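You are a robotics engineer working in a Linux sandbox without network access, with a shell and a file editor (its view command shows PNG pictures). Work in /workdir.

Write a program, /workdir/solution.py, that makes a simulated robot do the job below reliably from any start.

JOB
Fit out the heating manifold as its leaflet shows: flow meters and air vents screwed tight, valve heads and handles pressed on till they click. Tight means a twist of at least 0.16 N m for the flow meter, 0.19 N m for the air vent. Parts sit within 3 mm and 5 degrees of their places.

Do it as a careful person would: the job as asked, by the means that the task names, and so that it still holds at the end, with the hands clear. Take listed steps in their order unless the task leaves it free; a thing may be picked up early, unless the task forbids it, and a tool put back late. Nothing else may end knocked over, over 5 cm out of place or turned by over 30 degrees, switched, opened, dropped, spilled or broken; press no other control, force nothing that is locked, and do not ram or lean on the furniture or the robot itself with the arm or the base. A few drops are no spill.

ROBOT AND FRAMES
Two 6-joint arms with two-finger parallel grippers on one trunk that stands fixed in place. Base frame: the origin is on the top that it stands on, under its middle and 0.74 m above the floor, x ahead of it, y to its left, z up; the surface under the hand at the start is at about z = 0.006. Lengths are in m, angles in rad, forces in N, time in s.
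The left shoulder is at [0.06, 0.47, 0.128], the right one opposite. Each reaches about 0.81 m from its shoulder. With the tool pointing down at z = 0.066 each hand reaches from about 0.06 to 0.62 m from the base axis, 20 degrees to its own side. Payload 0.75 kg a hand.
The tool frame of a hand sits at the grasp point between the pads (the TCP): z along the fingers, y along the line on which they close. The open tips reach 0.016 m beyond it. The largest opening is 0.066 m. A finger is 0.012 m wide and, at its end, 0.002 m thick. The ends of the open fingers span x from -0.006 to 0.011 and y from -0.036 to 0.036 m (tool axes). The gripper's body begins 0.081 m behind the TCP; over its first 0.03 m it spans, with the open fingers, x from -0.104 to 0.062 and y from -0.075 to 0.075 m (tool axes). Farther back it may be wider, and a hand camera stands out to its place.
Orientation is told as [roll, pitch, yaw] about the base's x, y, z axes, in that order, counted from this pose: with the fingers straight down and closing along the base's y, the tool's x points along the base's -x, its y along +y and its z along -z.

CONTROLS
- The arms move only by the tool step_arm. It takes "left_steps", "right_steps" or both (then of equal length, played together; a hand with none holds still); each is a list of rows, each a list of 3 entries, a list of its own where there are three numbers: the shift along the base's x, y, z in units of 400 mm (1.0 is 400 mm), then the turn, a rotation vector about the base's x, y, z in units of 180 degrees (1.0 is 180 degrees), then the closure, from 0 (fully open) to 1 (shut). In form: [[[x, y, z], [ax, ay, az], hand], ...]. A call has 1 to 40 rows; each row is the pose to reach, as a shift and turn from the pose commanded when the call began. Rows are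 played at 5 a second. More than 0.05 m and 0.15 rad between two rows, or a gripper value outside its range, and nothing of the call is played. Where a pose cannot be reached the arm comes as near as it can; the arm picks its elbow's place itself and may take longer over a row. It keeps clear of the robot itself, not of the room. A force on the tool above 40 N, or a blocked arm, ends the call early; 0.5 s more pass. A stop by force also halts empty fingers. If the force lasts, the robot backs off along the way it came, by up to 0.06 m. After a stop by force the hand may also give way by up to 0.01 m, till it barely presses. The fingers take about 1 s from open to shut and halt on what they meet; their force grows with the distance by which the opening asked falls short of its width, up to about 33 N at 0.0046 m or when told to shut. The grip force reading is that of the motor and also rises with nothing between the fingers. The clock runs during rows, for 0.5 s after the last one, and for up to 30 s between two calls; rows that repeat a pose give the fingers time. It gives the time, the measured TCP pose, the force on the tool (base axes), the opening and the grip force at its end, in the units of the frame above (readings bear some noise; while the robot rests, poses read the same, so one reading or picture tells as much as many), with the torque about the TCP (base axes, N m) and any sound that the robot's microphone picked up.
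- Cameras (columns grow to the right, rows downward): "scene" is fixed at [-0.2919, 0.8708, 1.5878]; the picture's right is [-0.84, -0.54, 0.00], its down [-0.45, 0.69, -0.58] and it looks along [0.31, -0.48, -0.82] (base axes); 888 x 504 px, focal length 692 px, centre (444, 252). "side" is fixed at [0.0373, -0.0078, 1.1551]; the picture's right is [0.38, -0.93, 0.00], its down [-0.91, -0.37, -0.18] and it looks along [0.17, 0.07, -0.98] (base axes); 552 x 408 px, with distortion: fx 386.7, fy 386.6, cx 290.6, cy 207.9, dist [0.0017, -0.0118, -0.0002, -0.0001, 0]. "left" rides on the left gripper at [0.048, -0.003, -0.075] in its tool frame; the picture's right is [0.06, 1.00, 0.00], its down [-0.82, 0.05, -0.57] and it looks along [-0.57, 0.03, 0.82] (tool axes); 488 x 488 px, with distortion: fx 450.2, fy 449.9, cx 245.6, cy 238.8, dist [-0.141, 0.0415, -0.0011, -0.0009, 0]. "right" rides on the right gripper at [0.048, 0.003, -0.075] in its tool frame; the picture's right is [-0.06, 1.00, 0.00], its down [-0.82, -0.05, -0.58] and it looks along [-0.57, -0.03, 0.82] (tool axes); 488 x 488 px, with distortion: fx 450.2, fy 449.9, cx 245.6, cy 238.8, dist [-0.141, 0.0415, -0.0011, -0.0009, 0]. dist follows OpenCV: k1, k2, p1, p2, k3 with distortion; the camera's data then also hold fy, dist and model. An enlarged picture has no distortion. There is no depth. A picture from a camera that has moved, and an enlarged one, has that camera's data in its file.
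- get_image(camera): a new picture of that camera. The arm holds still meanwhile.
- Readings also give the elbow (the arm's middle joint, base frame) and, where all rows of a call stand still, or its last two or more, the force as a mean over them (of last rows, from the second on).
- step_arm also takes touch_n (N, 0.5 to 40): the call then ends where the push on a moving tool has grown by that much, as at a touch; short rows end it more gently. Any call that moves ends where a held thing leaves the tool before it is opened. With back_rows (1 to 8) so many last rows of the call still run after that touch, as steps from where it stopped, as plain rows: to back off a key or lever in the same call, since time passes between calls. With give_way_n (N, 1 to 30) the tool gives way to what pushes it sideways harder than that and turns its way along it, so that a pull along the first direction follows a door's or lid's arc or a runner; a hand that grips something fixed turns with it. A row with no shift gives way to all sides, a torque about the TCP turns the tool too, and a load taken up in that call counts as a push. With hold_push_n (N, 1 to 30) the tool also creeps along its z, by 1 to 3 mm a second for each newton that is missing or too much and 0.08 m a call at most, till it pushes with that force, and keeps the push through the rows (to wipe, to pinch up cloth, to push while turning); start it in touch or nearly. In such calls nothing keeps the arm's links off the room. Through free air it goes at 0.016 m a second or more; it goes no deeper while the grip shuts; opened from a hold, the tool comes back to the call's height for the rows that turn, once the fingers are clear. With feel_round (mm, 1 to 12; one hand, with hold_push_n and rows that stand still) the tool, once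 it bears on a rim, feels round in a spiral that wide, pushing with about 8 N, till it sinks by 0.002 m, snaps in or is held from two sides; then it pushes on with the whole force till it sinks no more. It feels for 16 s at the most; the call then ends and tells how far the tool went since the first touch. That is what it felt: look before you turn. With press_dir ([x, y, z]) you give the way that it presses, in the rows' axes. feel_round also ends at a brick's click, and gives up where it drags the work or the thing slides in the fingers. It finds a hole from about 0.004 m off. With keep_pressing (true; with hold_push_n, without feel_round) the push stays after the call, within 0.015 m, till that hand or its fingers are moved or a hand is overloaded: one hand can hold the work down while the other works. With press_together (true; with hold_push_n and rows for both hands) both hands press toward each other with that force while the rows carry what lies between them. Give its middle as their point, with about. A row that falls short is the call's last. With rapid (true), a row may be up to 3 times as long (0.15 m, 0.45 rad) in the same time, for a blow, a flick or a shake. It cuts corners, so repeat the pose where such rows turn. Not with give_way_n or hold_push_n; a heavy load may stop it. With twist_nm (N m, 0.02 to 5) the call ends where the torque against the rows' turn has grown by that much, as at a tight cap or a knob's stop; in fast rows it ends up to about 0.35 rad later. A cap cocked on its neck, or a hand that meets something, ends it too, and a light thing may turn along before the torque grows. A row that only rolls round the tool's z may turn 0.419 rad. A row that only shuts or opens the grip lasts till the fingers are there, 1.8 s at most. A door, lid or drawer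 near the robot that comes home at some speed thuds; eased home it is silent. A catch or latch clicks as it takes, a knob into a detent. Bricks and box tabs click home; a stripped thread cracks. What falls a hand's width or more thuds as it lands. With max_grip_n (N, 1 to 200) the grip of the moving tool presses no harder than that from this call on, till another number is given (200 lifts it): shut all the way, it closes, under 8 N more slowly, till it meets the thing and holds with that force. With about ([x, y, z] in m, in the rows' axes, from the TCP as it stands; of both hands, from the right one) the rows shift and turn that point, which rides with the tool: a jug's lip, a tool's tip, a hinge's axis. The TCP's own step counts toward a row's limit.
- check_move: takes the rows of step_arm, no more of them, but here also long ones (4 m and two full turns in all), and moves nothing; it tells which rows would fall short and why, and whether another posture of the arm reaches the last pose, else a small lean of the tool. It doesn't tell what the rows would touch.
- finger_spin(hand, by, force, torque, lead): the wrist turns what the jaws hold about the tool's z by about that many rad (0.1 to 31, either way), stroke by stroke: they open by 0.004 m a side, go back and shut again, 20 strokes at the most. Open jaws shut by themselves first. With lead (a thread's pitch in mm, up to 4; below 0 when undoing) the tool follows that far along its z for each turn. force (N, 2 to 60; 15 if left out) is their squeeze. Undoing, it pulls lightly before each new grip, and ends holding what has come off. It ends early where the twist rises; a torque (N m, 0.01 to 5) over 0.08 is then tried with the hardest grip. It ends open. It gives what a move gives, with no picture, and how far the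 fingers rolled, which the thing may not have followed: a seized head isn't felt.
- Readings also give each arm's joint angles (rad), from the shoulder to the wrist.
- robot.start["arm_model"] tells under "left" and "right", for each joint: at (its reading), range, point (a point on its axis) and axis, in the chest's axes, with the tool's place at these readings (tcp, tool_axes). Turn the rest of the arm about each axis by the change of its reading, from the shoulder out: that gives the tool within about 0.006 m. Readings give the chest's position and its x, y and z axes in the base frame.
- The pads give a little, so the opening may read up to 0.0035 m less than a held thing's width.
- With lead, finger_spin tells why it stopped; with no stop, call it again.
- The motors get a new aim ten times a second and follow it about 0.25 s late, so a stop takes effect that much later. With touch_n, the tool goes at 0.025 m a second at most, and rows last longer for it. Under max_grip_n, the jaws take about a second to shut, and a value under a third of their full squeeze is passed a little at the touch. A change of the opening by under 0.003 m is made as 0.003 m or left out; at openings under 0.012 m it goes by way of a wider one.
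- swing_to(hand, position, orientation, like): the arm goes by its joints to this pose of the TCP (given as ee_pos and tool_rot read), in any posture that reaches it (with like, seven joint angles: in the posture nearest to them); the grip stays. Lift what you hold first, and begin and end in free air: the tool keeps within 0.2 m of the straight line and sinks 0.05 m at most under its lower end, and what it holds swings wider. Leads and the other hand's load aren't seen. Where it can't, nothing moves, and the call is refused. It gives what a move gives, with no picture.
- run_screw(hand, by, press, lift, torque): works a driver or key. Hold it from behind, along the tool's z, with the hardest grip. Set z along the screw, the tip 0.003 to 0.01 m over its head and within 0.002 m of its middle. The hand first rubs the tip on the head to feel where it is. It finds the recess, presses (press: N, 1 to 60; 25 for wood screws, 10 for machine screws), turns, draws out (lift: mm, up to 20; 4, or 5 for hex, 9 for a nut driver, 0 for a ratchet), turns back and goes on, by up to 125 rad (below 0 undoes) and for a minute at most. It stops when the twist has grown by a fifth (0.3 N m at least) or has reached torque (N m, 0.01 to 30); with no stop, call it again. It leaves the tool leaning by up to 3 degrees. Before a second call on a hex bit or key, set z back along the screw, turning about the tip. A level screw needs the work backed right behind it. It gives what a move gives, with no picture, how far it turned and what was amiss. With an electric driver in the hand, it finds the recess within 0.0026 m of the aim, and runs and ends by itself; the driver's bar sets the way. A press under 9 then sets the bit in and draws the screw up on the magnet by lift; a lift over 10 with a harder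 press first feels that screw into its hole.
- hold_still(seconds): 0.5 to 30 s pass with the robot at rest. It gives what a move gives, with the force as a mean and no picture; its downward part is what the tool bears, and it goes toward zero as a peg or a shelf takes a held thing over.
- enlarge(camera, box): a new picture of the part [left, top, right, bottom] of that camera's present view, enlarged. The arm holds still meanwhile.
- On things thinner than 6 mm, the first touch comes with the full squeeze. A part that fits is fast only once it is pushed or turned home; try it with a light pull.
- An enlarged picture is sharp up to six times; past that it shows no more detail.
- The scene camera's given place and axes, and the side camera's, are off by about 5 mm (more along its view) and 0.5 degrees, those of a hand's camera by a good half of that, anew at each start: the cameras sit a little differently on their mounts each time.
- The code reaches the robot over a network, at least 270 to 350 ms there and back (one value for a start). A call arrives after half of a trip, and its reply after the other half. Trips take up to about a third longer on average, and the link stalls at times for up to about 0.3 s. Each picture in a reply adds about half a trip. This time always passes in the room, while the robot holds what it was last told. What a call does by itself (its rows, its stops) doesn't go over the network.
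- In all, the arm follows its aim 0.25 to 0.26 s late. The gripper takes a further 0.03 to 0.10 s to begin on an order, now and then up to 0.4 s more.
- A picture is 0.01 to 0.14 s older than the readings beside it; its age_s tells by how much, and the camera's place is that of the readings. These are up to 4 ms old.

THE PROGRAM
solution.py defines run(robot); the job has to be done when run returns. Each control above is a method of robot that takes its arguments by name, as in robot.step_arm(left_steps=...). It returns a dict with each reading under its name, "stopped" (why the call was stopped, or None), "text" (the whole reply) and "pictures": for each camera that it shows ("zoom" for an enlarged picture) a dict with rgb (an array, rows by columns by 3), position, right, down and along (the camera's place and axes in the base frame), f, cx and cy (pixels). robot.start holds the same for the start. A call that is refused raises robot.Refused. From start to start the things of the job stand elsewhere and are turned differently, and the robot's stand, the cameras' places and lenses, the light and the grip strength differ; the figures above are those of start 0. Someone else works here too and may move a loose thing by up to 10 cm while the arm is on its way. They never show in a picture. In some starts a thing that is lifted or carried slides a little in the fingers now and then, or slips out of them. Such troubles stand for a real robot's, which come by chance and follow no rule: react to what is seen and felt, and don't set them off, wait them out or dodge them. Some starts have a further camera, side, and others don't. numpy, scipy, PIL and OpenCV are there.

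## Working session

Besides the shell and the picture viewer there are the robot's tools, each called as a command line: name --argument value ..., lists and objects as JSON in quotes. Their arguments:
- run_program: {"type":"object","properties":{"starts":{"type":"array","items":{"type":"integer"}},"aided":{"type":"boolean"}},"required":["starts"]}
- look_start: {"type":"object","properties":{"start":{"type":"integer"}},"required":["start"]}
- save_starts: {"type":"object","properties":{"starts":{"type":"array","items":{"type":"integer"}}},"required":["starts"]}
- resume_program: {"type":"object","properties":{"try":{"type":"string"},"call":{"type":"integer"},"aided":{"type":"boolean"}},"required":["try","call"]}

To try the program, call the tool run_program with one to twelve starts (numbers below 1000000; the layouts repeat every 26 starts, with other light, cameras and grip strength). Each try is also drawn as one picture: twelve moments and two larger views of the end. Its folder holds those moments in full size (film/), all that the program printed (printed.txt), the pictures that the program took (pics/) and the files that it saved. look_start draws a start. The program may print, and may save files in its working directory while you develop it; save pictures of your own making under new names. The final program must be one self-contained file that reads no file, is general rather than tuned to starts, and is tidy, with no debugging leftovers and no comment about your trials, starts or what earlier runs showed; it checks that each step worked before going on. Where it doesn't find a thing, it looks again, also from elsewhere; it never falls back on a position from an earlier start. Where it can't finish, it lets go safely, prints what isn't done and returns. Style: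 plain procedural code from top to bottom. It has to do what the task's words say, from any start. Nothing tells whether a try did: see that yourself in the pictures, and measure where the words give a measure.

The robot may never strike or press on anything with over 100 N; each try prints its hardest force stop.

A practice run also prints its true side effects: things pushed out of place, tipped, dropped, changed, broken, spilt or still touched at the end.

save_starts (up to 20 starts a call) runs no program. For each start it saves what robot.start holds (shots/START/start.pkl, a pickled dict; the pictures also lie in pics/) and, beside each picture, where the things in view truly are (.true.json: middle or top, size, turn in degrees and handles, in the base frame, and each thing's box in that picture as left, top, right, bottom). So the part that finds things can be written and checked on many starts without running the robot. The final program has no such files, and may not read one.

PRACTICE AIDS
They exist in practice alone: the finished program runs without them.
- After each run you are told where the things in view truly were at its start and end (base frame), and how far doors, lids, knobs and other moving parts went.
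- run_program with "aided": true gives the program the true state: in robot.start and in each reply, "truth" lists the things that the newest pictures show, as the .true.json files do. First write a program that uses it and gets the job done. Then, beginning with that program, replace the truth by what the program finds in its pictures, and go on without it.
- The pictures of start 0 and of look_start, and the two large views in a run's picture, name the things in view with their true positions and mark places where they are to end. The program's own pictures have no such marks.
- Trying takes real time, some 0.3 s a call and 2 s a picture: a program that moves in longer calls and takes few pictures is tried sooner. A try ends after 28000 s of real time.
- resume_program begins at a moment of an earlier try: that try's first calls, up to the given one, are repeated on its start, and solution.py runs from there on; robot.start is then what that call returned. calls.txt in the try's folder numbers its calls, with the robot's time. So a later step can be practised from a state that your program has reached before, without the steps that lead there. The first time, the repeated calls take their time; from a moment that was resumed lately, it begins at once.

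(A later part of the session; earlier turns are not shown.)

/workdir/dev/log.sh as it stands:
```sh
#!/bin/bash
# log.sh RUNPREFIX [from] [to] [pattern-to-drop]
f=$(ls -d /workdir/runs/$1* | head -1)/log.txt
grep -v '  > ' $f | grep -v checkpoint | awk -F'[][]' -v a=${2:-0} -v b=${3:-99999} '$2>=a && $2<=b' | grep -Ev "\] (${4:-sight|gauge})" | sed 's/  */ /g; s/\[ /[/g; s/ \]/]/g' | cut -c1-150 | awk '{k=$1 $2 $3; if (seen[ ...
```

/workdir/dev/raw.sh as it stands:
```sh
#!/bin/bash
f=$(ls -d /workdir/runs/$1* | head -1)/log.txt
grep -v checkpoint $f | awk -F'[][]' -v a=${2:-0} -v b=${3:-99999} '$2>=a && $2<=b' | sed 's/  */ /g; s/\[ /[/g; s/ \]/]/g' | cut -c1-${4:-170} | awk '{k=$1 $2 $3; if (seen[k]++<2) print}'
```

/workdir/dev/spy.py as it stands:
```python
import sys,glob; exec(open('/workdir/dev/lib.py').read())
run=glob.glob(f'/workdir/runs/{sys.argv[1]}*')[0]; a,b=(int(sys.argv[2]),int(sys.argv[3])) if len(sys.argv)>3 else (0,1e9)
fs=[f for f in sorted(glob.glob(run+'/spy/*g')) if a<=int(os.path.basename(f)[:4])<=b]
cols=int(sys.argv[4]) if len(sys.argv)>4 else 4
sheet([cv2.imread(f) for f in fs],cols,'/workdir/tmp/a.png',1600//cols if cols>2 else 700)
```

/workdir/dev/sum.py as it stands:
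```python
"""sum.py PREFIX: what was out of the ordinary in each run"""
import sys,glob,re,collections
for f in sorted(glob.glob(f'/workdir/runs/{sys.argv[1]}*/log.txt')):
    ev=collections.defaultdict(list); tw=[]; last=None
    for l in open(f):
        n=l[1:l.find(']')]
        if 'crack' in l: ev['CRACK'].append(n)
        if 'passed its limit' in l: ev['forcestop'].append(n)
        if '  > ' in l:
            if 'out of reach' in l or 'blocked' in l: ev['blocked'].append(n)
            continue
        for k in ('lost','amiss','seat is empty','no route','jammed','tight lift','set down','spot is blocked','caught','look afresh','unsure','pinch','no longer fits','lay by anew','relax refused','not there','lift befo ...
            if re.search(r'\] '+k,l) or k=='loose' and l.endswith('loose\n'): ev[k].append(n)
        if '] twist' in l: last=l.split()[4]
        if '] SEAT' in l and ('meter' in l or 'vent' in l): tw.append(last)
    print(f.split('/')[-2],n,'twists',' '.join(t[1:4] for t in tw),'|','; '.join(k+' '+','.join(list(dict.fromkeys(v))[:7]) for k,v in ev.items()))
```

run_program --starts '[3001,3003,3004,3006,2004,59,2003,2002,4006,4009,4011,4020]'

```text
start 3001: the program ran to its end; ended at 2612 s after 1383 calls; force stops 0; side effects: none; picture: runs/047_start3001/film.png
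truly, at the start (base frame, m): flow meter middle [0.237, -0.032, 0.013], turned 164.0 degrees; flow meter middle [0.433, -0.17, 0.015], turned -6.0 degrees; flow meter middle [0.477, -0.085, 0.013], turned -56.0 degrees; flow meter middle [0.335, -0.369, 0.013], turned -168.0 degrees; air vent middle [0.338, -0.024, 0.029], turned -105.0 degrees; air vent middle [0.452, -0.304, 0.017], turned 127.0 degrees; valve head middle [0.333, 0.289, 0.02], turned -62.0 degrees; valve head middle [0.442, 0.077, 0.02], turned 85.0 degrees; valve head middle [0.392, 0.401, 0.02], turned 159.0 degrees; valve head middle [0.43, 0.212, 0.02], turned -27.0 degrees; valve handle middle [0.137, 0.252, 0.008], turned 36.0 degrees; valve handle middle [0.204, 0.123, 0.008], turned 141.0 degrees; manifold leaflet middle [0.621, 0.019, 0.133], turned -90.0 degrees; cover screw middle [0.215, -0.455, 0.016], turned -90.0 degrees
truly, at the end (base frame, m): flow meter middle [0.39, 0.02, 0.123], turned 10.0 degrees; flow meter middle [0.39, 0.07, 0.123], turned 120.0 degrees; flow meter middle [0.39, -0.03, 0.123], turned -175.0 degrees; flow meter middle [0.39, -0.08, 0.123], turned -80.0 degrees; air vent middle [0.3, -0.14, 0.098], turned 139.0 degrees; air vent middle [0.39, -0.14, 0.132], turned 22.0 degrees; valve head middle [0.3, 0.021, 0.107], turned 97.0 degrees; valve head middle [0.3, -0.08, 0.107], turned -56.0 degrees; valve head middle [0.3, 0.07, 0.107], turned 63.0 degrees; valve head middle [0.3, -0.03, 0.107], turned 74.0 degrees; valve handle middle [0.39, 0.13, 0.126], turned 90.0 degrees; valve handle middle [0.3, 0.13, 0.092], turned 89.0 degrees; consumer unit cover middle [0.355, -0.53, 0.013], turned -90.0 degrees; cable grommet middle [0.21, -0.58, 0.023],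 turned -90.0 degrees; cover screw middle [0.215, -0.495, 0.016], turned -90.0 degrees; cable grommet middle [0.21, -0.64, 0.023], turned -90.0 degrees
One flow meter is tight at 0.26 N m.
One flow meter is tight at 0.28 N m.
One flow meter is tight at 0.28 N m.
One flow meter is tight at 0.26 N m.
One air vent is tight at 0.32 N m.
One air vent is tight at 0.31 N m.
One valve head clicked home.
One valve head clicked home.
One valve head clicked home.
One valve head clicked home.
One red handle clicked home.
One blue handle clicked home.

start 3003: the program ran to its end; ended at 2591 s after 1351 calls; force stops 0; side effects: none; picture: runs/047_start3003/film.png
truly, at the start (base frame, m): flow meter middle [0.245, -0.049, 0.015], turned -172.0 degrees; flow meter middle [0.171, -0.202, 0.013], turned 35.0 degrees; flow meter middle [0.195, 0.097, 0.013], turned -70.0 degrees; flow meter middle [0.191, -0.323, 0.013], turned 39.0 degrees; air vent middle [0.474, -0.173, 0.017], turned 177.0 degrees; air vent middle [0.229, -0.155, 0.017], turned 135.0 degrees; valve head middle [0.218, 0.36, 0.02], turned 1.0 degrees; valve head middle [0.151, 0.288, 0.02], turned -67.0 degrees; valve head middle [0.467, 0.072, 0.02], turned -68.0 degrees; valve head middle [0.374, 0.366, 0.02], turned -52.0 degrees; valve handle middle [0.232, 0.205, 0.008], turned -1.0 degrees; valve handle middle [0.443, 0.241, 0.008], turned -112.0 degrees; manifold leaflet middle [0.614, 0.005, 0.133], turned -90.0 degrees
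truly, at the end (base frame, m): flow meter middle [0.39, -0.08, 0.123], turned 176.0 degrees; flow meter middle [0.39, 0.07, 0.123], turned 7.0 degrees; flow meter middle [0.39, -0.03, 0.123], turned -110.0 degrees; flow meter middle [0.39, 0.02, 0.123], turned 41.0 degrees; air vent middle [0.39, -0.14, 0.132], turned -36.0 degrees; air vent middle [0.3, -0.14, 0.098], turned -93.0 degrees; valve head middle [0.3, -0.08, 0.107], turned -78.0 degrees; valve head middle [0.3, -0.03, 0.107], turned 79.0 degrees; valve head middle [0.3, 0.07, 0.107], turned 88.0 degrees; valve head middle [0.3, 0.02, 0.107], turned 129.0 degrees; valve handle middle [0.39, 0.13, 0.126], turned 90.0 degrees; valve handle middle [0.3, 0.13, 0.092], turned 90.0 degrees; consumer unit cover middle [0.355, -0.53, 0.013], turned -90.0 degrees; cable grommet middle [0.21, -0.58, 0.023], turned -90.0 degrees; cable grommet middle [0.21, -0.64, 0.023], turned -90.0 degrees; cable grommet middle [0.21, -0.7, 0.023], turned -90.0 degrees
One flow meter is tight at 0.28 N m.
One flow meter is tight at 0.33 N m.
One flow meter is tight at 0.29 N m.
One flow meter is tight at 0.28 N m.
One air vent is tight at 0.32 N m.
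One air vent is tight at 0.67 N m.
One valve head clicked home.
One valve head clicked home.
One valve head clicked home.
One valve head clicked home.
One red handle clicked home.
One blue handle clicked home.

start 3004: the program ran to its end; ended at 3696 s after 1739 calls; force stops 0; side effects: mf meter3 on the floor; picture: runs/047_start3004/film.png
truly, at the start (base frame, m): flow meter middle [0.218, -0.233, 0.013], turned 68.0 degrees; flow meter middle [0.246, -0.129, 0.013], turned -117.0 degrees; flow meter middle [0.462, -0.144, 0.013], turned -166.0 degrees; flow meter middle [0.088, -0.211, 0.013], turned -123.0 degrees; air vent middle [0.343, -0.188, 0.016], turned -83.0 degrees; air vent middle [0.434, -0.219, 0.017], turned 92.0 degrees; valve head middle [0.235, 0.158, 0.02], turned 171.0 degrees; valve head middle [0.161, 0.294, 0.02], turned -39.0 degrees; valve head middle [0.233, 0.415, 0.02], turned 9.0 degrees; valve head middle [0.247, 0.043, 0.02], turned 98.0 degrees; valve handle middle [0.159, 0.15, 0.008], turned 127.0 degrees; valve handle middle [0.332, 0.366, 0.008], turned 71.0 degrees; manifold leaflet middle [0.621, -0.008, 0.133], turned -90.0 degrees; consumer unit cover middle [0.355, -0.53, 0.013], turned -90.0 degrees
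truly, at the end (base frame, m): flow meter middle [0.39, 0.02, 0.123], turned -157.0 degrees; flow meter middle [0.39, -0.08, 0.123], turned -28.0 degrees; flow meter middle [0.39, -0.03, 0.123], turned -141.0 degrees; flow meter middle [0.217, -0.233, -0.727], turned -85.0 degrees; air vent middle [0.12, -0.28, 0.017], turned -108.0 degrees; air vent middle [0.165, -0.206, 0.016], turned 90.0 degrees; valve head middle [0.235, 0.158, 0.02], turned 171.0 degrees; valve head middle [0.161, 0.294, 0.02], turned -39.0 degrees; valve head middle [0.233, 0.415, 0.02], turned 9.0 degrees; valve head middle [0.32, 0.285, 0.02], turned 116.0 degrees; valve handle middle [0.159, 0.15, 0.008], turned 127.0 degrees; valve handle middle [0.332, 0.366, 0.008], turned 71.0 degrees; cable grommet middle [0.21, -0.58, 0.023], turned -90.0 degrees; consumer unit cover middle [0.355, -0.53, 0.013], turned -90.0 degrees; cable grommet middle [0.21, -0.64, 0.023], turned -90.0 degrees
The air vent slipped out of the fingers; looking for it.
The air vent slipped out of the fingers; looking for it.
The air vent slipped out of the fingers; looking for it.
The air vent slipped out of the fingers; looking for it.
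One flow meter is tight at 0.27 N m.
One flow meter is tight at 0.29 N m.
One flow meter is tight at 0.29 N m.
Not done: one flow meter is not fitted.
Not done: one air vent is not fitted.
Not done: one air vent is not fitted.
Not done: one valve head is not fitted.
Not done: one valve head is not fitted.
Not done: one valve head is not fitted.
Not done: one valve head is not fitted.
Not done: one red handle is not fitted.
Not done: one blue handle is not fitted.

start 3006: the program ran to its end; ended at 2874 s after 1457 calls; force stops 0; side effects: none; picture: runs/047_start3006/film.png
truly, at the start (base frame, m): flow meter middle [0.193, -0.136, 0.013], turned 168.0 degrees; flow meter middle [0.435, -0.043, 0.016], turned 31.0 degrees; flow meter middle [0.476, 0.03, 0.013], turned 25.0 degrees; flow meter middle [0.31, -0.36, 0.013], turned 141.0 degrees; air vent middle [0.352, 0.027, 0.029], turned -42.0 degrees; air vent middle [0.346, -0.129, 0.029], turned 59.0 degrees; valve head middle [0.393, 0.243, 0.02], turned -42.0 degrees; valve head middle [0.25, 0.402, 0.02], turned -157.0 degrees; valve head middle [0.086, 0.206, 0.02], turned 20.0 degrees; valve head middle [0.539, 0.294, 0.02], turned 169.0 degrees; valve handle middle [0.164, 0.05, 0.008], turned -65.0 degrees; valve handle middle [0.192, 0.173, 0.008], turned -121.0 degrees; manifold leaflet middle [0.614, 0.005, 0.133], turned -90.0 degrees
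truly, at the end (base frame, m): flow meter middle [0.39, -0.03, 0.123], turned 31.0 degrees; flow meter middle [0.39, 0.02, 0.123], turned 21.0 degrees; flow meter middle [0.39, 0.07, 0.123], turned 30.0 degrees; flow meter middle [0.39, -0.08, 0.123], turned -88.0 degrees; air vent middle [0.39, -0.14, 0.132], turned -12.0 degrees; air vent middle [0.3, -0.14, 0.098], turned -58.0 degrees; valve head middle [0.3, -0.03, 0.107], turned -7.0 degrees; valve head middle [0.3, 0.07, 0.107], turned 56.0 degrees; valve head middle [0.3, -0.08, 0.107], turned -78.0 degrees; valve head middle [0.3, 0.02, 0.107], turned 78.0 degrees; valve handle middle [0.39, 0.13, 0.126], turned 90.0 degrees; valve handle middle [0.3, 0.13, 0.092], turned 90.0 degrees; cable grommet middle [0.21, -0.58, 0.023], turned -90.0 degrees; consumer unit cover middle [0.355, -0.53, 0.013], turned -90.0 degrees; cover screw middle [0.215, -0.495, 0.016], turned -90.0 degrees; cable grommet middle [0.21, -0.64, 0.023], turned -90.0 degrees
The flow meter slipped out of the fingers; looking for it.
One flow meter is tight at 0.29 N m.
The flow meter slipped out of the fingers; looking for it.
One flow meter is tight at 0.28 N m.
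One flow meter is tight at 0.26 N m.
One flow meter is tight at 0.31 N m.
One air vent is tight at 0.31 N m.
The air vent slipped out of the fingers; looking for it.
One air vent is tight at 0.33 N m.
One valve head clicked home.
The valve head slipped out of the fingers; looking for it.
One valve head clicked home.
One valve head clicked home.
One valve head clicked home.
One red handle clicked home.
One blue handle clicked home.

start 2004: the program ran to its end; ended at 2285 s after 1257 calls; force stops 0; side effects: none; picture: runs/047_start2004/film.png
truly, at the start (base frame, m): flow meter middle [0.275, -0.261, 0.013], turned -49.0 degrees; flow meter middle [0.237, -0.022, 0.013], turned -60.0 degrees; flow meter middle [0.203, 0.129, 0.013], turned 5.0 degrees; flow meter middle [0.464, -0.047, 0.013], turned 62.0 degrees; air vent middle [0.174, -0.066, 0.017], turned 139.0 degrees; air vent middle [0.349, 0.067, 0.029], turned -143.0 degrees; valve head middle [0.357, 0.374, 0.02], turned 12.0 degrees; valve head middle [0.19, 0.275, 0.02], turned 77.0 degrees; valve head middle [0.58, 0.467, 0.02], turned 124.0 degrees; valve head middle [0.259, 0.484, 0.02], turned 47.0 degrees; valve handle middle [0.11, 0.161, 0.008], turned 34.0 degrees; valve handle middle [0.223, 0.38, 0.008], turned 163.0 degrees; cable grommet middle [0.21, -0.48, 0.023], turned -90.0 degrees; consumer unit cover middle [0.355, -0.43, 0.013], turned -90.0 degrees; cable grommet middle [0.21, -0.54, 0.023], turned -90.0 degrees; cable grommet middle [0.21, -0.6, 0.023], turned -90.0 degrees
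truly, at the end (base frame, m): flow meter middle [0.39, 0.07, 0.123], turned -91.0 degrees; flow meter middle [0.39, 0.17, 0.123], turned 77.0 degrees; flow meter middle [0.39, 0.12, 0.123], turned 41.0 degrees; flow meter middle [0.39, 0.02, 0.123], turned -8.0 degrees; air vent middle [0.39, -0.04, 0.132], turned -71.0 degrees; air vent middle [0.3, -0.04, 0.098], turned 137.0 degrees; valve head middle [0.3, 0.12, 0.107], turned -122.0 degrees; valve head middle [0.3, 0.17, 0.107], turned 80.0 degrees; valve head middle [0.3, 0.02, 0.107], turned -123.0 degrees; valve head middle [0.3, 0.07, 0.107], turned 109.0 degrees; valve handle middle [0.39, 0.23, 0.126], turned -90.0 degrees; valve handle middle [0.3, 0.23, 0.092], turned -91.0 degrees; cable grommet middle [0.21, -0.54, 0.023], turned -90.0 degrees; cable grommet middle [0.21, -0.6, 0.023], turned -90.0 degrees; cable grommet middle [0.21, -0.48, 0.023], turned -90.0 degrees; consumer unit cover middle [0.355, -0.43, 0.013], turned -90.0 degrees
The flow meter slipped out of the fingers; looking for it.
One flow meter is tight at 0.26 N m.
One flow meter is tight at 0.27 N m.
One flow meter is tight at 0.47 N m.
One flow meter is tight at 0.26 N m.
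One air vent is tight at 0.34 N m.
One air vent is tight at 0.34 N m.
One valve head clicked home.
One valve head clicked home.
One valve head clicked home.
One valve head clicked home.
One red handle clicked home.
One blue handle clicked home.

start 59: the program ran to its end; ended at 2523 s after 1362 calls; force stops 0; side effects: none; picture: runs/047_start59/film.png
truly, at the start (base frame, m): flow meter middle [0.482, -0.279, 0.013], turned -100.0 degrees; flow meter middle [0.172, -0.257, 0.013], turned -3.0 degrees; flow meter middle [0.181, -0.161, 0.013], turned -171.0 degrees; flow meter middle [0.271, -0.344, 0.013], turned -177.0 degrees; air vent middle [0.448, -0.355, 0.017], turned 84.0 degrees; air vent middle [0.352, -0.063, 0.029], turned -3.0 degrees; valve head middle [0.244, 0.24, 0.02], turned -42.0 degrees; valve head middle [0.136, 0.33, 0.02], turned 20.0 degrees; valve head middle [0.491, 0.274, 0.02], turned 127.0 degrees; valve head middle [0.185, 0.124, 0.02], turned 99.0 degrees; valve handle middle [0.289, 0.376, 0.008], turned 17.0 degrees; valve handle middle [0.358, 0.231, 0.008], turned -98.0 degrees; manifold leaflet middle [0.616, 0.014, 0.133], turned -89.0 degrees; cover screw middle [0.215, -0.495, 0.016], turned -90.0 degrees; consumer unit cover middle [0.355, -0.53, 0.013], turned -90.0 degrees
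truly, at the end (base frame, m): flow meter middle [0.39, -0.08, 0.123], turned -89.0 degrees; flow meter middle [0.39, -0.03, 0.123], turned -90.0 degrees; flow meter middle [0.39, 0.02, 0.123], turned 83.0 degrees; flow meter middle [0.39, 0.07, 0.123], turned 65.0 degrees; air vent middle [0.39, -0.14, 0.132], turned -3.0 degrees; air vent middle [0.3, -0.14, 0.098], turned 111.0 degrees; valve head middle [0.3, 0.02, 0.107], turned 100.0 degrees; valve head middle [0.3, -0.08, 0.107], turned -58.0 degrees; valve head middle [0.3, -0.03, 0.107], turned 100.0 degrees; valve head middle [0.3, 0.07, 0.107], turned 59.0 degrees; valve handle middle [0.39, 0.13, 0.126], turned 90.0 degrees; valve handle middle [0.3, 0.13, 0.092], turned 90.0 degrees; consumer unit cover middle [0.355, -0.53, 0.013], turned -90.0 degrees; cover screw middle [0.215, -0.495, 0.016], turned -90.0 degrees; cable grommet middle [0.21, -0.64, 0.023], turned -90.0 degrees; cable grommet middle [0.21, -0.7, 0.023], turned -90.0 degrees
One flow meter is tight at 0.28 N m.
One flow meter is tight at 0.26 N m.
One flow meter is tight at 0.28 N m.
One flow meter is tight at 0.30 N m.
One air vent is tight at 0.35 N m.
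One air vent is tight at 0.43 N m.
One valve head clicked home.
One valve head clicked home.
One valve head clicked home.
One valve head clicked home.
One red handle clicked home.
One blue handle clicked home.

start 2003: the program ran to its end; ended at 2451 s after 1278 calls; force stops 0; side effects: none; picture: runs/047_start2003/film.png
truly, at the start (base frame, m): flow meter middle [0.177, -0.243, 0.013], turned -125.0 degrees; flow meter middle [0.212, 0.035, 0.013], turned 89.0 degrees; flow meter middle [0.096, 0.04, 0.013], turned -123.0 degrees; flow meter middle [0.314, -0.262, 0.013], turned -125.0 degrees; air vent middle [0.384, -0.089, 0.016], turned -72.0 degrees; air vent middle [0.479, 0.039, 0.017], turned 170.0 degrees; valve head middle [0.156, 0.14, 0.02], turned 83.0 degrees; valve head middle [0.47, 0.206, 0.02], turned -44.0 degrees; valve head middle [0.179, 0.361, 0.02], turned -1.0 degrees; valve head middle [0.338, 0.351, 0.02], turned 167.0 degrees; valve handle middle [0.075, 0.333, 0.008], turned 93.0 degrees; valve handle middle [0.34, 0.421, 0.008], turned 146.0 degrees; cover screw middle [0.215, -0.355, 0.016], turned -90.0 degrees; manifold leaflet middle [0.614, 0.105, 0.133], turned -90.0 degrees; consumer unit cover middle [0.355, -0.43, 0.013], turned -90.0 degrees; cable grommet middle [0.21, -0.48, 0.023], turned -90.0 degrees
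truly, at the end (base frame, m): flow meter middle [0.39, 0.12, 0.123], turned 101.0 degrees; flow meter middle [0.39, 0.07, 0.123], turned 65.0 degrees; flow meter middle [0.39, 0.17, 0.123], turned 109.0 degrees; flow meter middle [0.39, 0.02, 0.123], turned 122.0 degrees; air vent middle [0.39, -0.04, 0.132], turned -26.0 degrees; air vent middle [0.3, -0.04, 0.098], turned 104.0 degrees; valve head middle [0.3, 0.12, 0.107], turned -70.0 degrees; valve head middle [0.3, 0.07, 0.107], turned 79.0 degrees; valve head middle [0.3, 0.02, 0.107], turned -103.0 degrees; valve head middle [0.3, 0.17, 0.107], turned 79.0 degrees; valve handle middle [0.39, 0.23, 0.126], turned -89.0 degrees; valve handle middle [0.3, 0.23, 0.092], turned -90.0 degrees; cable grommet middle [0.21, -0.54, 0.023], turned -90.0 degrees; cable grommet middle [0.21, -0.48, 0.023], turned -90.0 degrees; consumer unit cover middle [0.355, -0.43, 0.013], turned -90.0 degrees; cover screw middle [0.215, -0.395, 0.016], turned -90.0 degrees
One flow meter is tight at 0.29 N m.
One flow meter is tight at 0.30 N m.
One flow meter is tight at 0.26 N m.
One flow meter is tight at 0.30 N m.
One air vent is tight at 0.32 N m.
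One air vent is tight at 0.35 N m.
One valve head clicked home.
One valve head clicked home.
One valve head clicked home.
One valve head clicked home.
One red handle clicked home.
One blue handle clicked home.

start 2002: the program ran to its end; ended at 2464 s after 1304 calls; force stops 0; side effects: none; picture: runs/047_start2002/film.png
truly, at the start (base frame, m): flow meter middle [0.469, -0.252, 0.013], turned 133.0 degrees; flow meter middle [0.395, -0.192, 0.013], turned -109.0 degrees; flow meter middle [0.238, -0.144, 0.013], turned -133.0 degrees; flow meter middle [0.108, -0.102, 0.013], turned 80.0 degrees; air vent middle [0.285, -0.368, 0.017], turned -30.0 degrees; air vent middle [0.435, -0.311, 0.016], turned -176.0 degrees; valve head middle [0.471, 0.096, 0.02], turned -96.0 degrees; valve head middle [0.342, 0.226, 0.02], turned 71.0 degrees; valve head middle [0.219, 0.135, 0.02], turned 137.0 degrees; valve head middle [0.51, 0.347, 0.02], turned -115.0 degrees; valve handle middle [0.129, 0.156, 0.008], turned 93.0 degrees; valve handle middle [0.248, 0.021, 0.008], turned 103.0 degrees; manifold leaflet middle [0.614, 0.005, 0.133], turned -90.0 degrees
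truly, at the end (base frame, m): flow meter middle [0.39, -0.03, 0.123], turned -104.0 degrees; flow meter middle [0.39, -0.08, 0.123], turned -32.0 degrees; flow meter middle [0.39, 0.07, 0.123], turned -144.0 degrees; flow meter middle [0.39, 0.02, 0.123], turned 71.0 degrees; air vent middle [0.39, -0.14, 0.132], turned -107.0 degrees; air vent middle [0.3, -0.14, 0.098], turned -57.0 degrees; valve head middle [0.301, -0.079, 0.107], turned 72.0 degrees; valve head middle [0.3, 0.02, 0.107], turned 81.0 degrees; valve head middle [0.3, -0.03, 0.107], turned 148.0 degrees; valve head middle [0.3, 0.07, 0.107], turned 77.0 degrees; valve handle middle [0.39, 0.13, 0.126], turned -90.0 degrees; valve handle middle [0.3, 0.13, 0.092], turned -90.0 degrees; consumer unit cover middle [0.355, -0.53, 0.013], turned -90.0 degrees; cable grommet middle [0.21, -0.7, 0.023], turned -90.0 degrees; comb busbar middle [0.21, -0.821, 0.021], turned -90.0 degrees
The valve head slipped out of the fingers; looking for it.
One flow meter is tight at 0.31 N m.
One flow meter is tight at 0.29 N m.
One flow meter is tight at 0.27 N m.
One flow meter is tight at 0.26 N m.
One air vent is tight at 0.31 N m.
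One air vent is tight at 0.32 N m.
One valve head clicked home.
One valve head clicked home.
One valve head clicked home.
One valve head clicked home.
One red handle clicked home.
One blue handle clicked home.

start 4006: the program ran to its end; ended at 2445 s after 1344 calls; force stops 0; side effects: none; picture: runs/047_start4006/film.png
truly, at the start (base frame, m): flow meter middle [0.275, -0.261, 0.013], turned -49.0 degrees; flow meter middle [0.237, -0.022, 0.013], turned -60.0 degrees; flow meter middle [0.203, 0.129, 0.013], turned 5.0 degrees; flow meter middle [0.464, -0.047, 0.013], turned 62.0 degrees; air vent middle [0.174, -0.066, 0.017], turned 139.0 degrees; air vent middle [0.349, 0.067, 0.029], turned -143.0 degrees; valve head middle [0.357, 0.374, 0.02], turned 12.0 degrees; valve head middle [0.19, 0.275, 0.02], turned 77.0 degrees; valve head middle [0.58, 0.467, 0.02], turned 124.0 degrees; valve head middle [0.259, 0.484, 0.02], turned 47.0 degrees; valve handle middle [0.11, 0.161, 0.008], turned 34.0 degrees; valve handle middle [0.223, 0.38, 0.008], turned 163.0 degrees; manifold leaflet middle [0.614, 0.105, 0.133], turned -90.0 degrees
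truly, at the end (base frame, m): flow meter middle [0.39, 0.02, 0.123], turned -98.0 degrees; flow meter middle [0.39, 0.17, 0.123], turned 14.0 degrees; flow meter middle [0.39, 0.12, 0.123], turned 58.0 degrees; flow meter middle [0.39, 0.07, 0.123], turned 77.0 degrees; air vent middle [0.39, -0.04, 0.132], turned -67.0 degrees; air vent middle [0.3, -0.04, 0.098], turned -70.0 degrees; valve head middle [0.3, 0.12, 0.107], turned -118.0 degrees; valve head middle [0.3, 0.17, 0.107], turned 61.0 degrees; valve head middle [0.3, 0.07, 0.107], turned 81.0 degrees; valve head middle [0.3, 0.02, 0.107], turned -89.0 degrees; valve handle middle [0.39, 0.23, 0.126], turned 90.0 degrees; valve handle middle [0.3, 0.23, 0.092], turned -89.0 degrees; cable grommet middle [0.21, -0.54, 0.023], turned -90.0 degrees; cable grommet middle [0.21, -0.6, 0.023], turned -90.0 degrees; cable grommet middle [0.21, -0.48, 0.023], turned -90.0 degrees; consumer unit cover middle [0.355, -0.43, 0.013], turned -90.0 degrees
The air vent slipped out of the fingers; looking for it.
The air vent slipped out of the fingers; looking for it.
One flow meter is tight at 0.31 N m.
One flow meter is tight at 0.28 N m.
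One flow meter is tight at 0.27 N m.
One flow meter is tight at 0.27 N m.
One air vent is tight at 0.33 N m.
One air vent is tight at 0.32 N m.
One valve head clicked home.
One valve head clicked home.
One valve head clicked home.
One valve head clicked home.
One red handle clicked home.
One blue handle clicked home.

start 4009: the program ran to its end; ended at 2774 s after 1506 calls; force stops 0; side effects: none; picture: runs/047_start4009/film.png
truly, at the start (base frame, m): flow meter middle [0.252, -0.163, 0.013], turned -167.0 degrees; flow meter middle [0.246, -0.05, 0.015], turned 157.0 degrees; flow meter middle [0.463, -0.019, 0.013], turned -106.0 degrees; flow meter middle [0.164, -0.203, 0.013], turned -58.0 degrees; air vent middle [0.342, -0.073, 0.029], turned -104.0 degrees; air vent middle [0.175, -0.043, 0.016], turned 68.0 degrees; valve head middle [0.381, 0.39, 0.02], turned -22.0 degrees; valve head middle [0.409, 0.258, 0.02], turned -89.0 degrees; valve head middle [0.344, 0.3, 0.02], turned -5.0 degrees; valve head middle [0.16, 0.095, 0.02], turned 1.0 degrees; valve handle middle [0.085, 0.258, 0.008], turned 17.0 degrees; valve handle middle [0.259, 0.273, 0.008], turned -162.0 degrees; manifold leaflet middle [0.607, -0.009, 0.133], turned -87.0 degrees
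truly, at the end (base frame, m): flow meter middle [0.39, 0.02, 0.123], turned -47.0 degrees; flow meter middle [0.39, -0.03, 0.123], turned 81.0 degrees; flow meter middle [0.39, -0.08, 0.123], turned -65.0 degrees; flow meter middle [0.39, 0.07, 0.123], turned 153.0 degrees; air vent middle [0.39, -0.14, 0.132], turned -64.0 degrees; air vent middle [0.3, -0.14, 0.098], turned -28.0 degrees; valve head middle [0.301, -0.029, 0.107], turned 99.0 degrees; valve head middle [0.3, 0.07, 0.107], turned 70.0 degrees; valve head middle [0.3, 0.02, 0.107], turned 129.0 degrees; valve head middle [0.301, -0.079, 0.107], turned -98.0 degrees; valve handle middle [0.39, 0.13, 0.126], turned -90.0 degrees; valve handle middle [0.3, 0.13, 0.092], turned 90.0 degrees; cable grommet middle [0.21, -0.58, 0.023], turned -90.0 degrees; consumer unit cover middle [0.355, -0.53, 0.013], turned -90.0 degrees; cover screw middle [0.215, -0.495, 0.016], turned -90.0 degrees; cable grommet middle [0.21, -0.64, 0.023], turned -90.0 degrees
The flow meter slipped out of the fingers; looking for it.
One flow meter is tight at 0.32 N m.
One flow meter is tight at 0.32 N m.
One flow meter is tight at 0.26 N m.
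One flow meter is tight at 0.28 N m.
One air vent is tight at 0.33 N m.
One air vent is tight at 0.33 N m.
One valve head clicked home.
One valve head clicked home.
One valve head clicked home.
One valve head clicked home.
One red handle clicked home.
One blue handle clicked home.

start 4011: the program ran to its end; ended at 2568 s after 1343 calls; force stops 0; side effects: none; picture: runs/047_start4011/film.png
truly, at the start (base frame, m): flow meter middle [0.482, -0.279, 0.013], turned -100.0 degrees; flow meter middle [0.172, -0.257, 0.013], turned -3.0 degrees; flow meter middle [0.181, -0.161, 0.013], turned -171.0 degrees; flow meter middle [0.271, -0.344, 0.013], turned -177.0 degrees; air vent middle [0.448, -0.355, 0.017], turned 84.0 degrees; air vent middle [0.352, -0.062, 0.029], turned -3.0 degrees; valve head middle [0.243, 0.241, 0.02], turned -42.0 degrees; valve head middle [0.136, 0.33, 0.02], turned 20.0 degrees; valve head middle [0.491, 0.274, 0.02], turned 127.0 degrees; valve head middle [0.185, 0.124, 0.02], turned 99.0 degrees; valve handle middle [0.289, 0.376, 0.008], turned 17.0 degrees; valve handle middle [0.358, 0.231, 0.008], turned -98.0 degrees; cover screw middle [0.215, -0.455, 0.016], turned -90.0 degrees; manifold leaflet middle [0.616, 0.014, 0.133], turned -89.0 degrees; cover screw middle [0.215, -0.495, 0.016], turned -90.0 degrees; consumer unit cover middle [0.355, -0.53, 0.013], turned -90.0 degrees
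truly, at the end (base frame, m): flow meter middle [0.39, -0.08, 0.123], turned -48.0 degrees; flow meter middle [0.39, -0.03, 0.123], turned -100.0 degrees; flow meter middle [0.39, 0.02, 0.123], turned 28.0 degrees; flow meter middle [0.39, 0.07, 0.123], turned 84.0 degrees; air vent middle [0.39, -0.14, 0.132], turned 0.0 degrees; air vent middle [0.3, -0.14, 0.098], turned -21.0 degrees; valve head middle [0.3, 0.02, 0.107], turned 78.0 degrees; valve head middle [0.3, -0.08, 0.107], turned -84.0 degrees; valve head middle [0.3, -0.03, 0.107], turned 81.0 degrees; valve head middle [0.3, 0.07, 0.107], turned 55.0 degrees; valve handle middle [0.39, 0.13, 0.126], turned -89.0 degrees; valve handle middle [0.3, 0.13, 0.092], turned 89.0 degrees; consumer unit cover middle [0.355, -0.53, 0.013], turned -90.0 degrees; cable grommet middle [0.21, -0.58, 0.023], turned -90.0 degrees; cover screw middle [0.215, -0.495, 0.016], turned -90.0 degrees; cable grommet middle [0.21, -0.64, 0.023], turned -90.0 degrees
One flow meter is tight at 0.28 N m.
One flow meter is tight at 0.27 N m.
One flow meter is tight at 0.26 N m.
One flow meter is tight at 0.33 N m.
One air vent is tight at 0.33 N m.
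One air vent is tight at 0.31 N m.
One valve head clicked home.
One valve head clicked home.
One valve head clicked home.
One valve head clicked home.
One red handle clicked home.
One blue handle clicked home.

start 4020: the program ran to its end; ended at 2697 s after 1411 calls; force stops 0; side effects: none; picture: runs/047_start4020/film.png
truly, at the start (base frame, m): flow meter middle [0.193, -0.136, 0.013], turned 168.0 degrees; flow meter middle [0.435, -0.043, 0.016], turned 31.0 degrees; flow meter middle [0.476, 0.03, 0.013], turned 25.0 degrees; flow meter middle [0.31, -0.36, 0.013], turned 141.0 degrees; air vent middle [0.352, 0.027, 0.029], turned -42.0 degrees; air vent middle [0.346, -0.129, 0.029], turned 59.0 degrees; valve head middle [0.393, 0.242, 0.02], turned -42.0 degrees; valve head middle [0.25, 0.402, 0.02], turned -157.0 degrees; valve head middle [0.086, 0.206, 0.02], turned 20.0 degrees; valve head middle [0.539, 0.293, 0.02], turned 169.0 degrees; valve handle middle [0.164, 0.05, 0.008], turned -65.0 degrees; valve handle middle [0.192, 0.172, 0.008], turned -121.0 degrees; manifold leaflet middle [0.614, 0.005, 0.133], turned -90.0 degrees
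truly, at the end (base frame, m): flow meter middle [0.39, -0.03, 0.123], turned -24.0 degrees; flow meter middle [0.39, 0.02, 0.123], turned -8.0 degrees; flow meter middle [0.39, 0.07, 0.123], turned 105.0 degrees; flow meter middle [0.39, -0.08, 0.123], turned -32.0 degrees; air vent middle [0.3, -0.14, 0.098], turned -52.0 degrees; air vent middle [0.39, -0.14, 0.132], turned -35.0 degrees; valve head middle [0.3, 0.02, 0.107], turned 93.0 degrees; valve head middle [0.3, 0.07, 0.107], turned 56.0 degrees; valve head middle [0.3, -0.08, 0.107], turned -89.0 degrees; valve head middle [0.3, -0.03, 0.107], turned 81.0 degrees; valve handle middle [0.39, 0.13, 0.126], turned 90.0 degrees; valve handle middle [0.3, 0.13, 0.092], turned -91.0 degrees; cable grommet middle [0.21, -0.58, 0.023], turned -90.0 degrees; consumer unit cover middle [0.355, -0.53, 0.013], turned -90.0 degrees; cable grommet middle [0.21, -0.64, 0.023], turned -90.0 degrees; cable grommet middle [0.21, -0.7, 0.023], turned -90.0 degrees
One flow meter is tight at 0.30 N m.
One flow meter is tight at 0.26 N m.
One flow meter is tight at 0.33 N m.
One flow meter is tight at 0.26 N m.
One air vent is tight at 0.31 N m.
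One air vent is tight at 0.35 N m.
One valve head clicked home.
One valve head clicked home.
One valve head clicked home.
One valve head clicked home.
One red handle clicked home.
One blue handle clicked home.
```

```bash
cd /workdir && python3 dev/sum.py 047; python3 tmp/p8.py 047; grep -n "heard" runs/047_start3004/log.txt | grep -o "^[0-9]*:\[[0-9]*\]\|'heard.*" | paste - - | cut -c1-150 | head -20; dev/log.sh 047_start3004 55 330 'in hand|early|later' | cut -c1-170
```

```text
047_start2002 1304 twists .30 .28 .26 .26 .30 .31 | unsure 64,1033; lost 84; pinch 88,112,656; lift before 685,818,903
047_start2003 1278 twists .28 .29 .25 .29 .31 .34 | pinch 67,94,1073; lift before 938
047_start2004 1257 twists .25 .27 .46 .25 .34 .33 | pinch 64; tight lift 75; spot is blocked 94,104,114,156; set down 115; lost 157; lift before 828,888,957
047_start3001 1383 twists .26 .28 .27 0.0 .26 .32 .31 | pinch 80,537,1173; seat is empty 525; lift before 883,946
047_start3003 1351 twists .27 .33 .28 .27 .32 .67 | unsure 67; blocked 770,1152; lift before 794,854
047_start3004 1739 twists .26 .28 .29 | unsure 80,753,1084,1249,1576; pinch 86,112,136,185,208,227,589; lost 129,152,204,223; tight lift 198,217; lift before 255; look afresh 919,1411,1738
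047_start3006 1457 twists .29 .28 .26 .30 .31 .32 | unsure 64,183,194; pinch 67,96,151; lift before 96,878,985; lost 147,317,746,913; blocked 1150
047_start4006 1344 twists .30 .28 .27 .27 .32 .32 | pinch 67,120,148,191; tight lift 82,130,158,202; lost 91,144; set down 168,212; lift before 887,948,1032
047_start4009 1506 twists .32 .31 .25 .28 .33 .33 | pinch 64,88,141,1243,1256; lost 161; lift before 885,954,1208
047_start4011 1343 twists .28 .26 .26 .32 .32 .31 | pinch 83,411; tight lift 94; set down 104; lift before 768,850; spot is blocked 983
047_start4020 1411 twists .29 .26 .32 .25 .30 .34 | pinch 64,88,145,1183,1187; lift before 818,883,1084; unsure 1316
047_start59 1362 twists .28 .26 .27 .29 .35 .43 | unsure 83; pinch 87,460; tight lift 97; set down 109; lift before 832,916
047 2004  64    air v [  3 -28  29] depth   11 y [0.0, 1.0, 0.0] z [0.12, 0.0, -0.99] w 0.049 0.056 | [1.2, 0.1, -0.1] 0.0313 tight 2.4 0.0 | set
047 3001  80    air v [ -8 -20  29] depth    6 y [0.0, 1.0, 0.0] z [0.12, 0.0, -0.99] w 0.053 0.066 | [0.1, -1.2, -1.1] 0.0524  | laid
047 3006  67    air v [   2 -124   29] depth   11 y [0.0, 1.0, 0.0] z [0.12, 0.0, -0.99] w 0.055 0.066 | [-0.2, 1.7, -1.5] 0.0512  | laid
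047 3006  151   air v [ 6 31 28] depth    8 y [0.0, 1.0, 0.0] z [0.12, 0.0, -0.99] w 0.056 0.066 | [0.4, 0.2, 1.0] 0.0504  | laid
047 4006  67    air v [  3 -28  29] depth   11 y [0.0, 1.0, 0.0] z [0.12, 0.0, -0.99] w 0.05 0.056 | [-1.2, -0.3, -0.7] 0.0473 tight 2.6 -1.05 | lost
047 4006  120   air v [ 12 -38  28] depth    9 y [0.0, -1.0, 0.0] z [0.3, 0.0, -0.96] w 0.033 0.04 | [-0.1, 0.1, -0.8] 0.031 tight -0.2 -1.05 | lost
047 4006  148   air v [ -8 -54  28] depth   10 y [0.0, 1.0, 0.0] z [0.12, 0.0, -0.99] w 0.043 0.052 | [0.4, -1.0, -0.5] 0.0338 tight -0.4 1.05 | set
047 4006  191   air v [  2 -21  29] depth   14 y [0.0, 1.0, 0.0] z [0.0, 0.0, -1.0] w 0.039 0.048 | [-0.4, -0.1, -0.8] 0.0301 tight 0.7 -1.05 | set
047 4009  64    air v [ -3 -69  28] depth    7 y [0.0, -1.0, 0.0] z [0.12, 0.0, -0.99] w 0.054 0.066 | [0.2, 1.0, 0.6] 0.051  | laid
047 4011  83    air v [  8 -57  29] depth   11 y [0.0, 1.0, 0.0] z [0.12, 0.0, -0.99] w 0.033 0.04 | [-0.4, 0.3, -0.7] 0.0301 tight 1.1 1.05 | set
047 4020  64    air v [   1 -123   29] depth   10 y [0.0, 1.0, 0.0] z [0.12, 0.0, -0.99] w 0.055 0.066 | [-0.8, -1.5, 0.0] 0.0521  | laid
047 4020  88    air v [ 7 31 28] depth    8 y [0.0, 1.0, 0.0] z [0.12, 0.0, -0.99] w 0.056 0.066 | [0.4, -0.2, 0.9] 0.0521  | laid
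047 59    87    air v [  8 -58  28] depth   11 y [0.0, 1.0, 0.0] z [0.12, 0.0, -0.99] w 0.033 0.04 | [1.6, -0.7, 0.5] 0.0294 tight 0.8 1.05 | set
202:[128]	'heard': 'thud'} 
203:[129]	'heard': 'thud, thud'} 
235:[151]	'heard': 'thud'} 
[55] sight right 0.83 341 [-0.5 0.5 0.4] [-0.05 -0.35 0.04]
[55] gauge [-7.5 -6.7 1.7] [-0.36 0.25 0.72 0.01 -0.29 -0.2 -2.42 2.1 -4.13] [-3. -4.1 -4.8] [0.35 0.03 0.]
[58] sight right 0.72 520 [0.3 0.1 0.8] [-0.11 -0.32 -0.04]
[58] gauge [-7.7 -6.8 2.1] [-0.4 0.3 0.69 0.01 -0.28 -0.25 -2.41 2.1 -4.16] [-3. -4. -4.5] [0.36 0.01 -0.]
[61] sight right 0.84 563 [-0.4 0.2 0.] [-0.14 0.01 0.15]
[61] gauge [-8. -6.8 2.1] [-0.39 0.31 0.68 0.01 -0.26 -0.29 -2.42 2.11 -4.18] [-3. -4.1 -4.4] [0.36 0.01 0.]
[64] leaflet [0.184 -0.004] 0.008
[64] found valve head [-98. 48. 20.] [0.14 -0.99 0.01] 1.93 0.75 87
[64] found air vent [-1. -183. 17.] [-1. -0.08 0.] 2.14 0.63 71
[64] found air vent [89. -213. 17.] [0.01 -1. 0.02] 1.98 0.64 70
[64] found valve head [-110. 163. 21.] [-0.16 -0.99 0.01] 1.44 0.85 58
[64] found red handle [-186. 155. 9.] [0.79 0.62 -0.] 2.61 0.75 15
[64] found flow meter [-127. -229. 12.] [0.39 0.92 0.] 1.06 0.77 50
[64] found flow meter [-99. -125. 13.] [-0.46 -0.89 0.01] 1.51 0.75 51
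[64] found flow meter [116. -139. 13.] [-0.97 -0.24 0.01] 1.57 0.77 42
[64] found flow meter [-258. -206. 13.] [-0.55 -0.84 0.] 1.53 0.72 46
[64] found blue handle [-13. 370. 9.] [0.95 -0.31 0.01] 1.87 0.79 17
[64] found valve head [-118. 460. 26.] [-0.01 0. 1.] 1.38 0.5 11
[80] found valve head [-111. 420. 22.] [-0.99 -0.16 0.02] 1.28 0.78 42
[80] unsure valve head [-118. 460. 26.]
[86] found valve head [-182. 299. 20.] [-0.77 0.63 0.01] 2.09 0.67 10
[86] pinch valve head [-98. 48. 20.] left 3.97 [-96. 49. 26.] [0. 1. 0. 0.12 0. -0.99] 0.057 0.064
[89] close 0.71 260 1.04 24.1 [-0.4 -0.3 0.2] [0.1 0. -0.4]
[96] at grasp [0.8 0.1 0.3]
[102] lay by [-20. 280. 20.] [0.87 0.5 0.] 6.12
[110] laid [3.4 -1.8 1.]
[112] pinch air vent [-1. -183. 17.] right 3.02 [-2. -175. 37.] [-1. 0. 0. 0. 0.72 -0.7] 0.044 0.06
[117] close 0.71 197 2.38 13.1 [-0.4 1.5 -1.3] [-0.1 1.5 1.1]
[122] at grasp [-0.1 0.4 -0.7]
[129] lost ['thud, thud']
[136] found air vent [-226. -275. 15.] [0.93 -0.38 0.01] 2.08 0.63 16
[136] pinch air vent [89. -213. 17.] right 3.81 [104. -220. 22.] [0.17 0.98 0. 0. 0. -1.] 0.052 0.066
[139] close 0.54 281 2.58 17.1 [0.3 0.4 -0.3] [0.1 0. -0.1]
[145] at grasp [-0.8 0.6 -0.7]
[152] lost ['thud']
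[156] found flow meter [112. -46. 13.] [0.4 -0.92 0.] 1.42 0.82 14
[159] found air vent [28. -188. 18.] [0.97 0.25 -0.01] 2.49 0.75 18
[159] choose flow meter [-99. -125. 13.] [-0.46 -0.89 0.01] right 0.0266 [1.178 0. 0. 0.012] pick 0.69 seat 1.69 total 1.41 3
[163] close 0.61 274 1.64 12.8 [4.8 -1. -1.1] [-0.3 0.1 1.]
[168] at grasp [0.5 -0.5 -1.2]
[175] lay by [-180. -80. 13.] [0.87 -0.5 0.] 5.94
[183] laid [2.4 1.7 -1.]
[185] pinch air vent [28. -188. 18.] right 3.23 [31. -178. 34.] [-1. 0. 0. 0. 0.52 -0.85] 0.053 0.064
[189] close 0.54 243 1.65 17.4 [1.2 -0.7 -0.7] [-0. 0. 1.]
[197] at grasp [-0.5 -0.4 -0.5]
[198] tight lift 7.8 [0. 12. 5. 0. -6. 93.] 0.0
[204] lost ['thud']
[208] found air vent [30. -188. 17.] [0.96 0.26 0.03] 1.9 0.68 18
[208] pinch air vent [30. -188. 17.] right 3.1 [34. -177. 29.] [-1. 0. 0. 0. 0.52 -0.85] 0.053 0.066
[211] close 0.58 238 1.44 18.0 [-0.2 -0. -0.2] [-0.1 0.5 -0.1]
[216] at grasp [0.1 -0.3 -0.3]
[217] tight lift 7.5 [0. 12. 5. 0. -6. 93.] 0.0
[223] lost ['thud']
[227] found air vent [32. -181. 17.] [1. -0.03 0.02] 1.79 0.71 17
[227] pinch air vent [32. -181. 17.] right 2.91 [32. -173. 37.] [-1. 0. 0. 0. 0.72 -0.7] 0.043 0.056
[231] close 0.67 212 1.94 16.0 [0.2 1.2 -1.] [-0. -0.1 -1.]
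[239] at grasp [1. 0.7 0.2]
[245] lay by [-180. -200. 16.] [1. -0. 0.] 6.09
[253] laid [0.1 -0.8 -0.8]
[255] choose flow meter [-178. -78. 13.] [0.87 -0.5 0.] right 0.0266 [1.178 1. 0.003 0.008] pick 1.86 seat 1.77 total 3.63 27
[255] lift before narrowing
[261] close 0.73 238 1.95 9.4 [-1.6 -7.5 0.8] [-0.3 -0.5 0.1]
[266] at grasp [0.5 -0. 0.1]
[274] to seat [0.045 -0.075] 1.82 [0.49 0.79 1.09 1.12 1.74 1.22]
[290] above [-0.1 -0.8 6.8]
[292] touch [-0.5 0.7 0.7]
[294] rests [-0.1 0.4 1.1] [-0.1 -0.6]
[300] on seat 0.81 314 [0.1 -0.2 6.4] [-0. -0.2 0.]
[300] screw right 2.0 [0.86 0.55 1.08 0.04 1.48 -2.54]
[311] twist 0.8 0.081 0.0 False [44.8 -75. 137.] 0.0249
[312] twist 3.4 0.058 -0.023 False [45. -74.9 136.1] 0.0249
[313] twist 5.2 0.079 -0.002 False [45. -75. 135.6] 0.0249
[319] twist 7.8 0.047 -0.034 False [44.7 -75. 136.] 0.0246
[320] twist 10.4 0.084 0.002 False [44.7 -74.7 135.3] 0.0246
[326] twist 13.0 0.097 0.015 False [45.2 -74.3 136.] 0.0249
[327] twist 15.6 0.062 -0.02 False [44.9 -75.7 135.2] 0.0249
```

```bash
cd /workdir && dev/raw.sh 047_start3004 117 137 260; python3 dev/spy.py 047_start3004 110 160 3
```

```text
[117] > get_image {'camera': 'right'} {'taken': ''} pic 32
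[117] close 0.71 197 2.38 13.1 [-0.4 1.5 -1.3] [-0.1 1.5 1.1]
[118] > step_arm {'right_steps': 1} p=[5. -214.3 77.9] F=[-3.4, -2.5, -0.3] T=[0.03, 0.04, 0.0] w=0.06 ff=0.0 
[119] > step_arm {'right_steps': 8, 'touch_n': 10} p=[-0.5 -182.6 43.8] F=[-3.2, -2.1, 1.8] T=[-0.06, -0.03, -0.03] w=0.06 ff=0.0 
[120] > step_arm {'right_steps': 1} p=[-0.9 -182.2 43.7] F=[-1.0, -1.0, -1.0] T=[-0.01, -0.04, -0.02] w=0.06 ff=0.0 
[121] > step_arm {'right_steps': 1} p=[-1.8 -181.1 42.8] F=[-3.2, -2.0, 1.1] T=[0.0, 0.05, 0.03] w=0.06 ff=0.1 
[122] > step_arm {'right_steps': 5, 'touch_n': 8} p=[-2.4 -173.6 36.6] F=[-3.2, -2.4, 2.0] T=[-0.02, 0.05, 0.06] w=0.06 ff=0.0 
[122] at grasp [-0.1 0.4 -0.7]
[123] > step_arm {'right_steps': 1, 'max_grip_n': 200} p=[-0.6 -172.7 37.] F=[-2.9, -1.5, 2.0] T=[0.0, -0.05, -0.01] w=0.0468 ff=29.8 
[124] > step_arm {'right_steps': 1} p=[-1.7 -172.9 37.2] F=[-0.9, -0.7, -3.6] T=[-0.01, -0.08, -0.05] w=0.0468 ff=29.6 
[125] > step_arm {'right_steps': 11, 'touch_n': 22} p=[9.3 -177.4 91.6] F=[-0.1, 0.7, -5.6] T=[0.03, -0.08, -0.03] w=0.0468 ff=29.9 
[126] > hold_still {'seconds': 0.5} p=[9.6 -177.4 92.] F=[-0.9, 1.0, -4.2] T=[0.03, -0.06, -0.05] w=0.0468 ff=29.7 
[127] > get_image {'camera': 'right'} {'taken': ''} pic 33
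[127] in hand 0.45 390 d [0. 0.1 0.4] [-1.1 0.1 1.3] at [10.1 -186. 70.9] [-56.8 -6.]
[128] > step_arm {'right_steps': 27} p=[-182.4 -204.5 116.3] F=[1.2, 0.7, -0.4] T=[-0.08, 0.07, 0.0] w=0.0 ff=23.7 STOPPED stopped in row 21 (right hand): the held thing left the tool; the commanded pose is now th {'heard': 'thud'} 
[129] > swing_to {'hand': 'right'} p=[-182.5 -204.6 116.3] F=[-0.8, -0.8, -0.4] T=[0.05, -0.01, -0.04] w=0.0 ff=23.7 {'heard': 'thud, thud'} 
[129] lost ['thud, thud']
[130] > step_arm {'right_steps': 5} p=[-207.1 -180.3 182.7] F=[-1.4, -1.9, -2.3] T=[0.03, -0.08, 0.06] w=0.0 ff=23.5 
[131] > step_arm {'right_steps': 1} p=[-207.5 -179.3 184.7] F=[-1.6, -3.5, -2.5] T=[0.06, 0.01, 0.06] w=0.0657 ff=0.0 
[132] > hold_still {'seconds': 0.5} p=[-207.4 -179.1 184.9] F=[-2.6, -3.2, -2.8] T=[0.05, -0.02, 0.05] w=0.0657 ff=0.0 
[133] > get_image {'camera': 'right'} {'taken': ''} pic 34
[134] > step_arm {'right_steps': 10} p=[-167.6 -215.5 189.] F=[2.0, 3.4, 1.2] T=[-0.08, 0.03, 0.1] w=0.0657 ff=0.1 
[135] > hold_still {'seconds': 0.5} p=[-167.6 -215.6 188.9] F=[2.5, 2.4, 1.8] T=[-0.04, -0.03, 0.07] w=0.0657 ff=0.0 
[136] > get_image {'camera': 'right'} {'taken': ''} pic 35
[136] found air vent [-226. -275. 15.] [0.93 -0.38 0.01] 2.08 0.63 16
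[136] later air vent [89. -213. 17.] 0
[136] later valve head [-110. 163. 21.] 1.55
[136] later flow meter [-99. -125. 13.] 0.69
[136] later flow meter [116. -139. 13.] 1.88
[136] pinch air vent [89. -213. 17.] right 3.81 [104. -220. 22.] [0.17 0.98 0. 0. 0. -1.] 0.052 0.066
[137] > step_arm {'right_steps': 16} p=[104.9 -219.9 79.3] F=[1.2, 0.6, 2.2] T=[-0.02, 0.01, -0.04] w=0.0657 ff=0.1 
```

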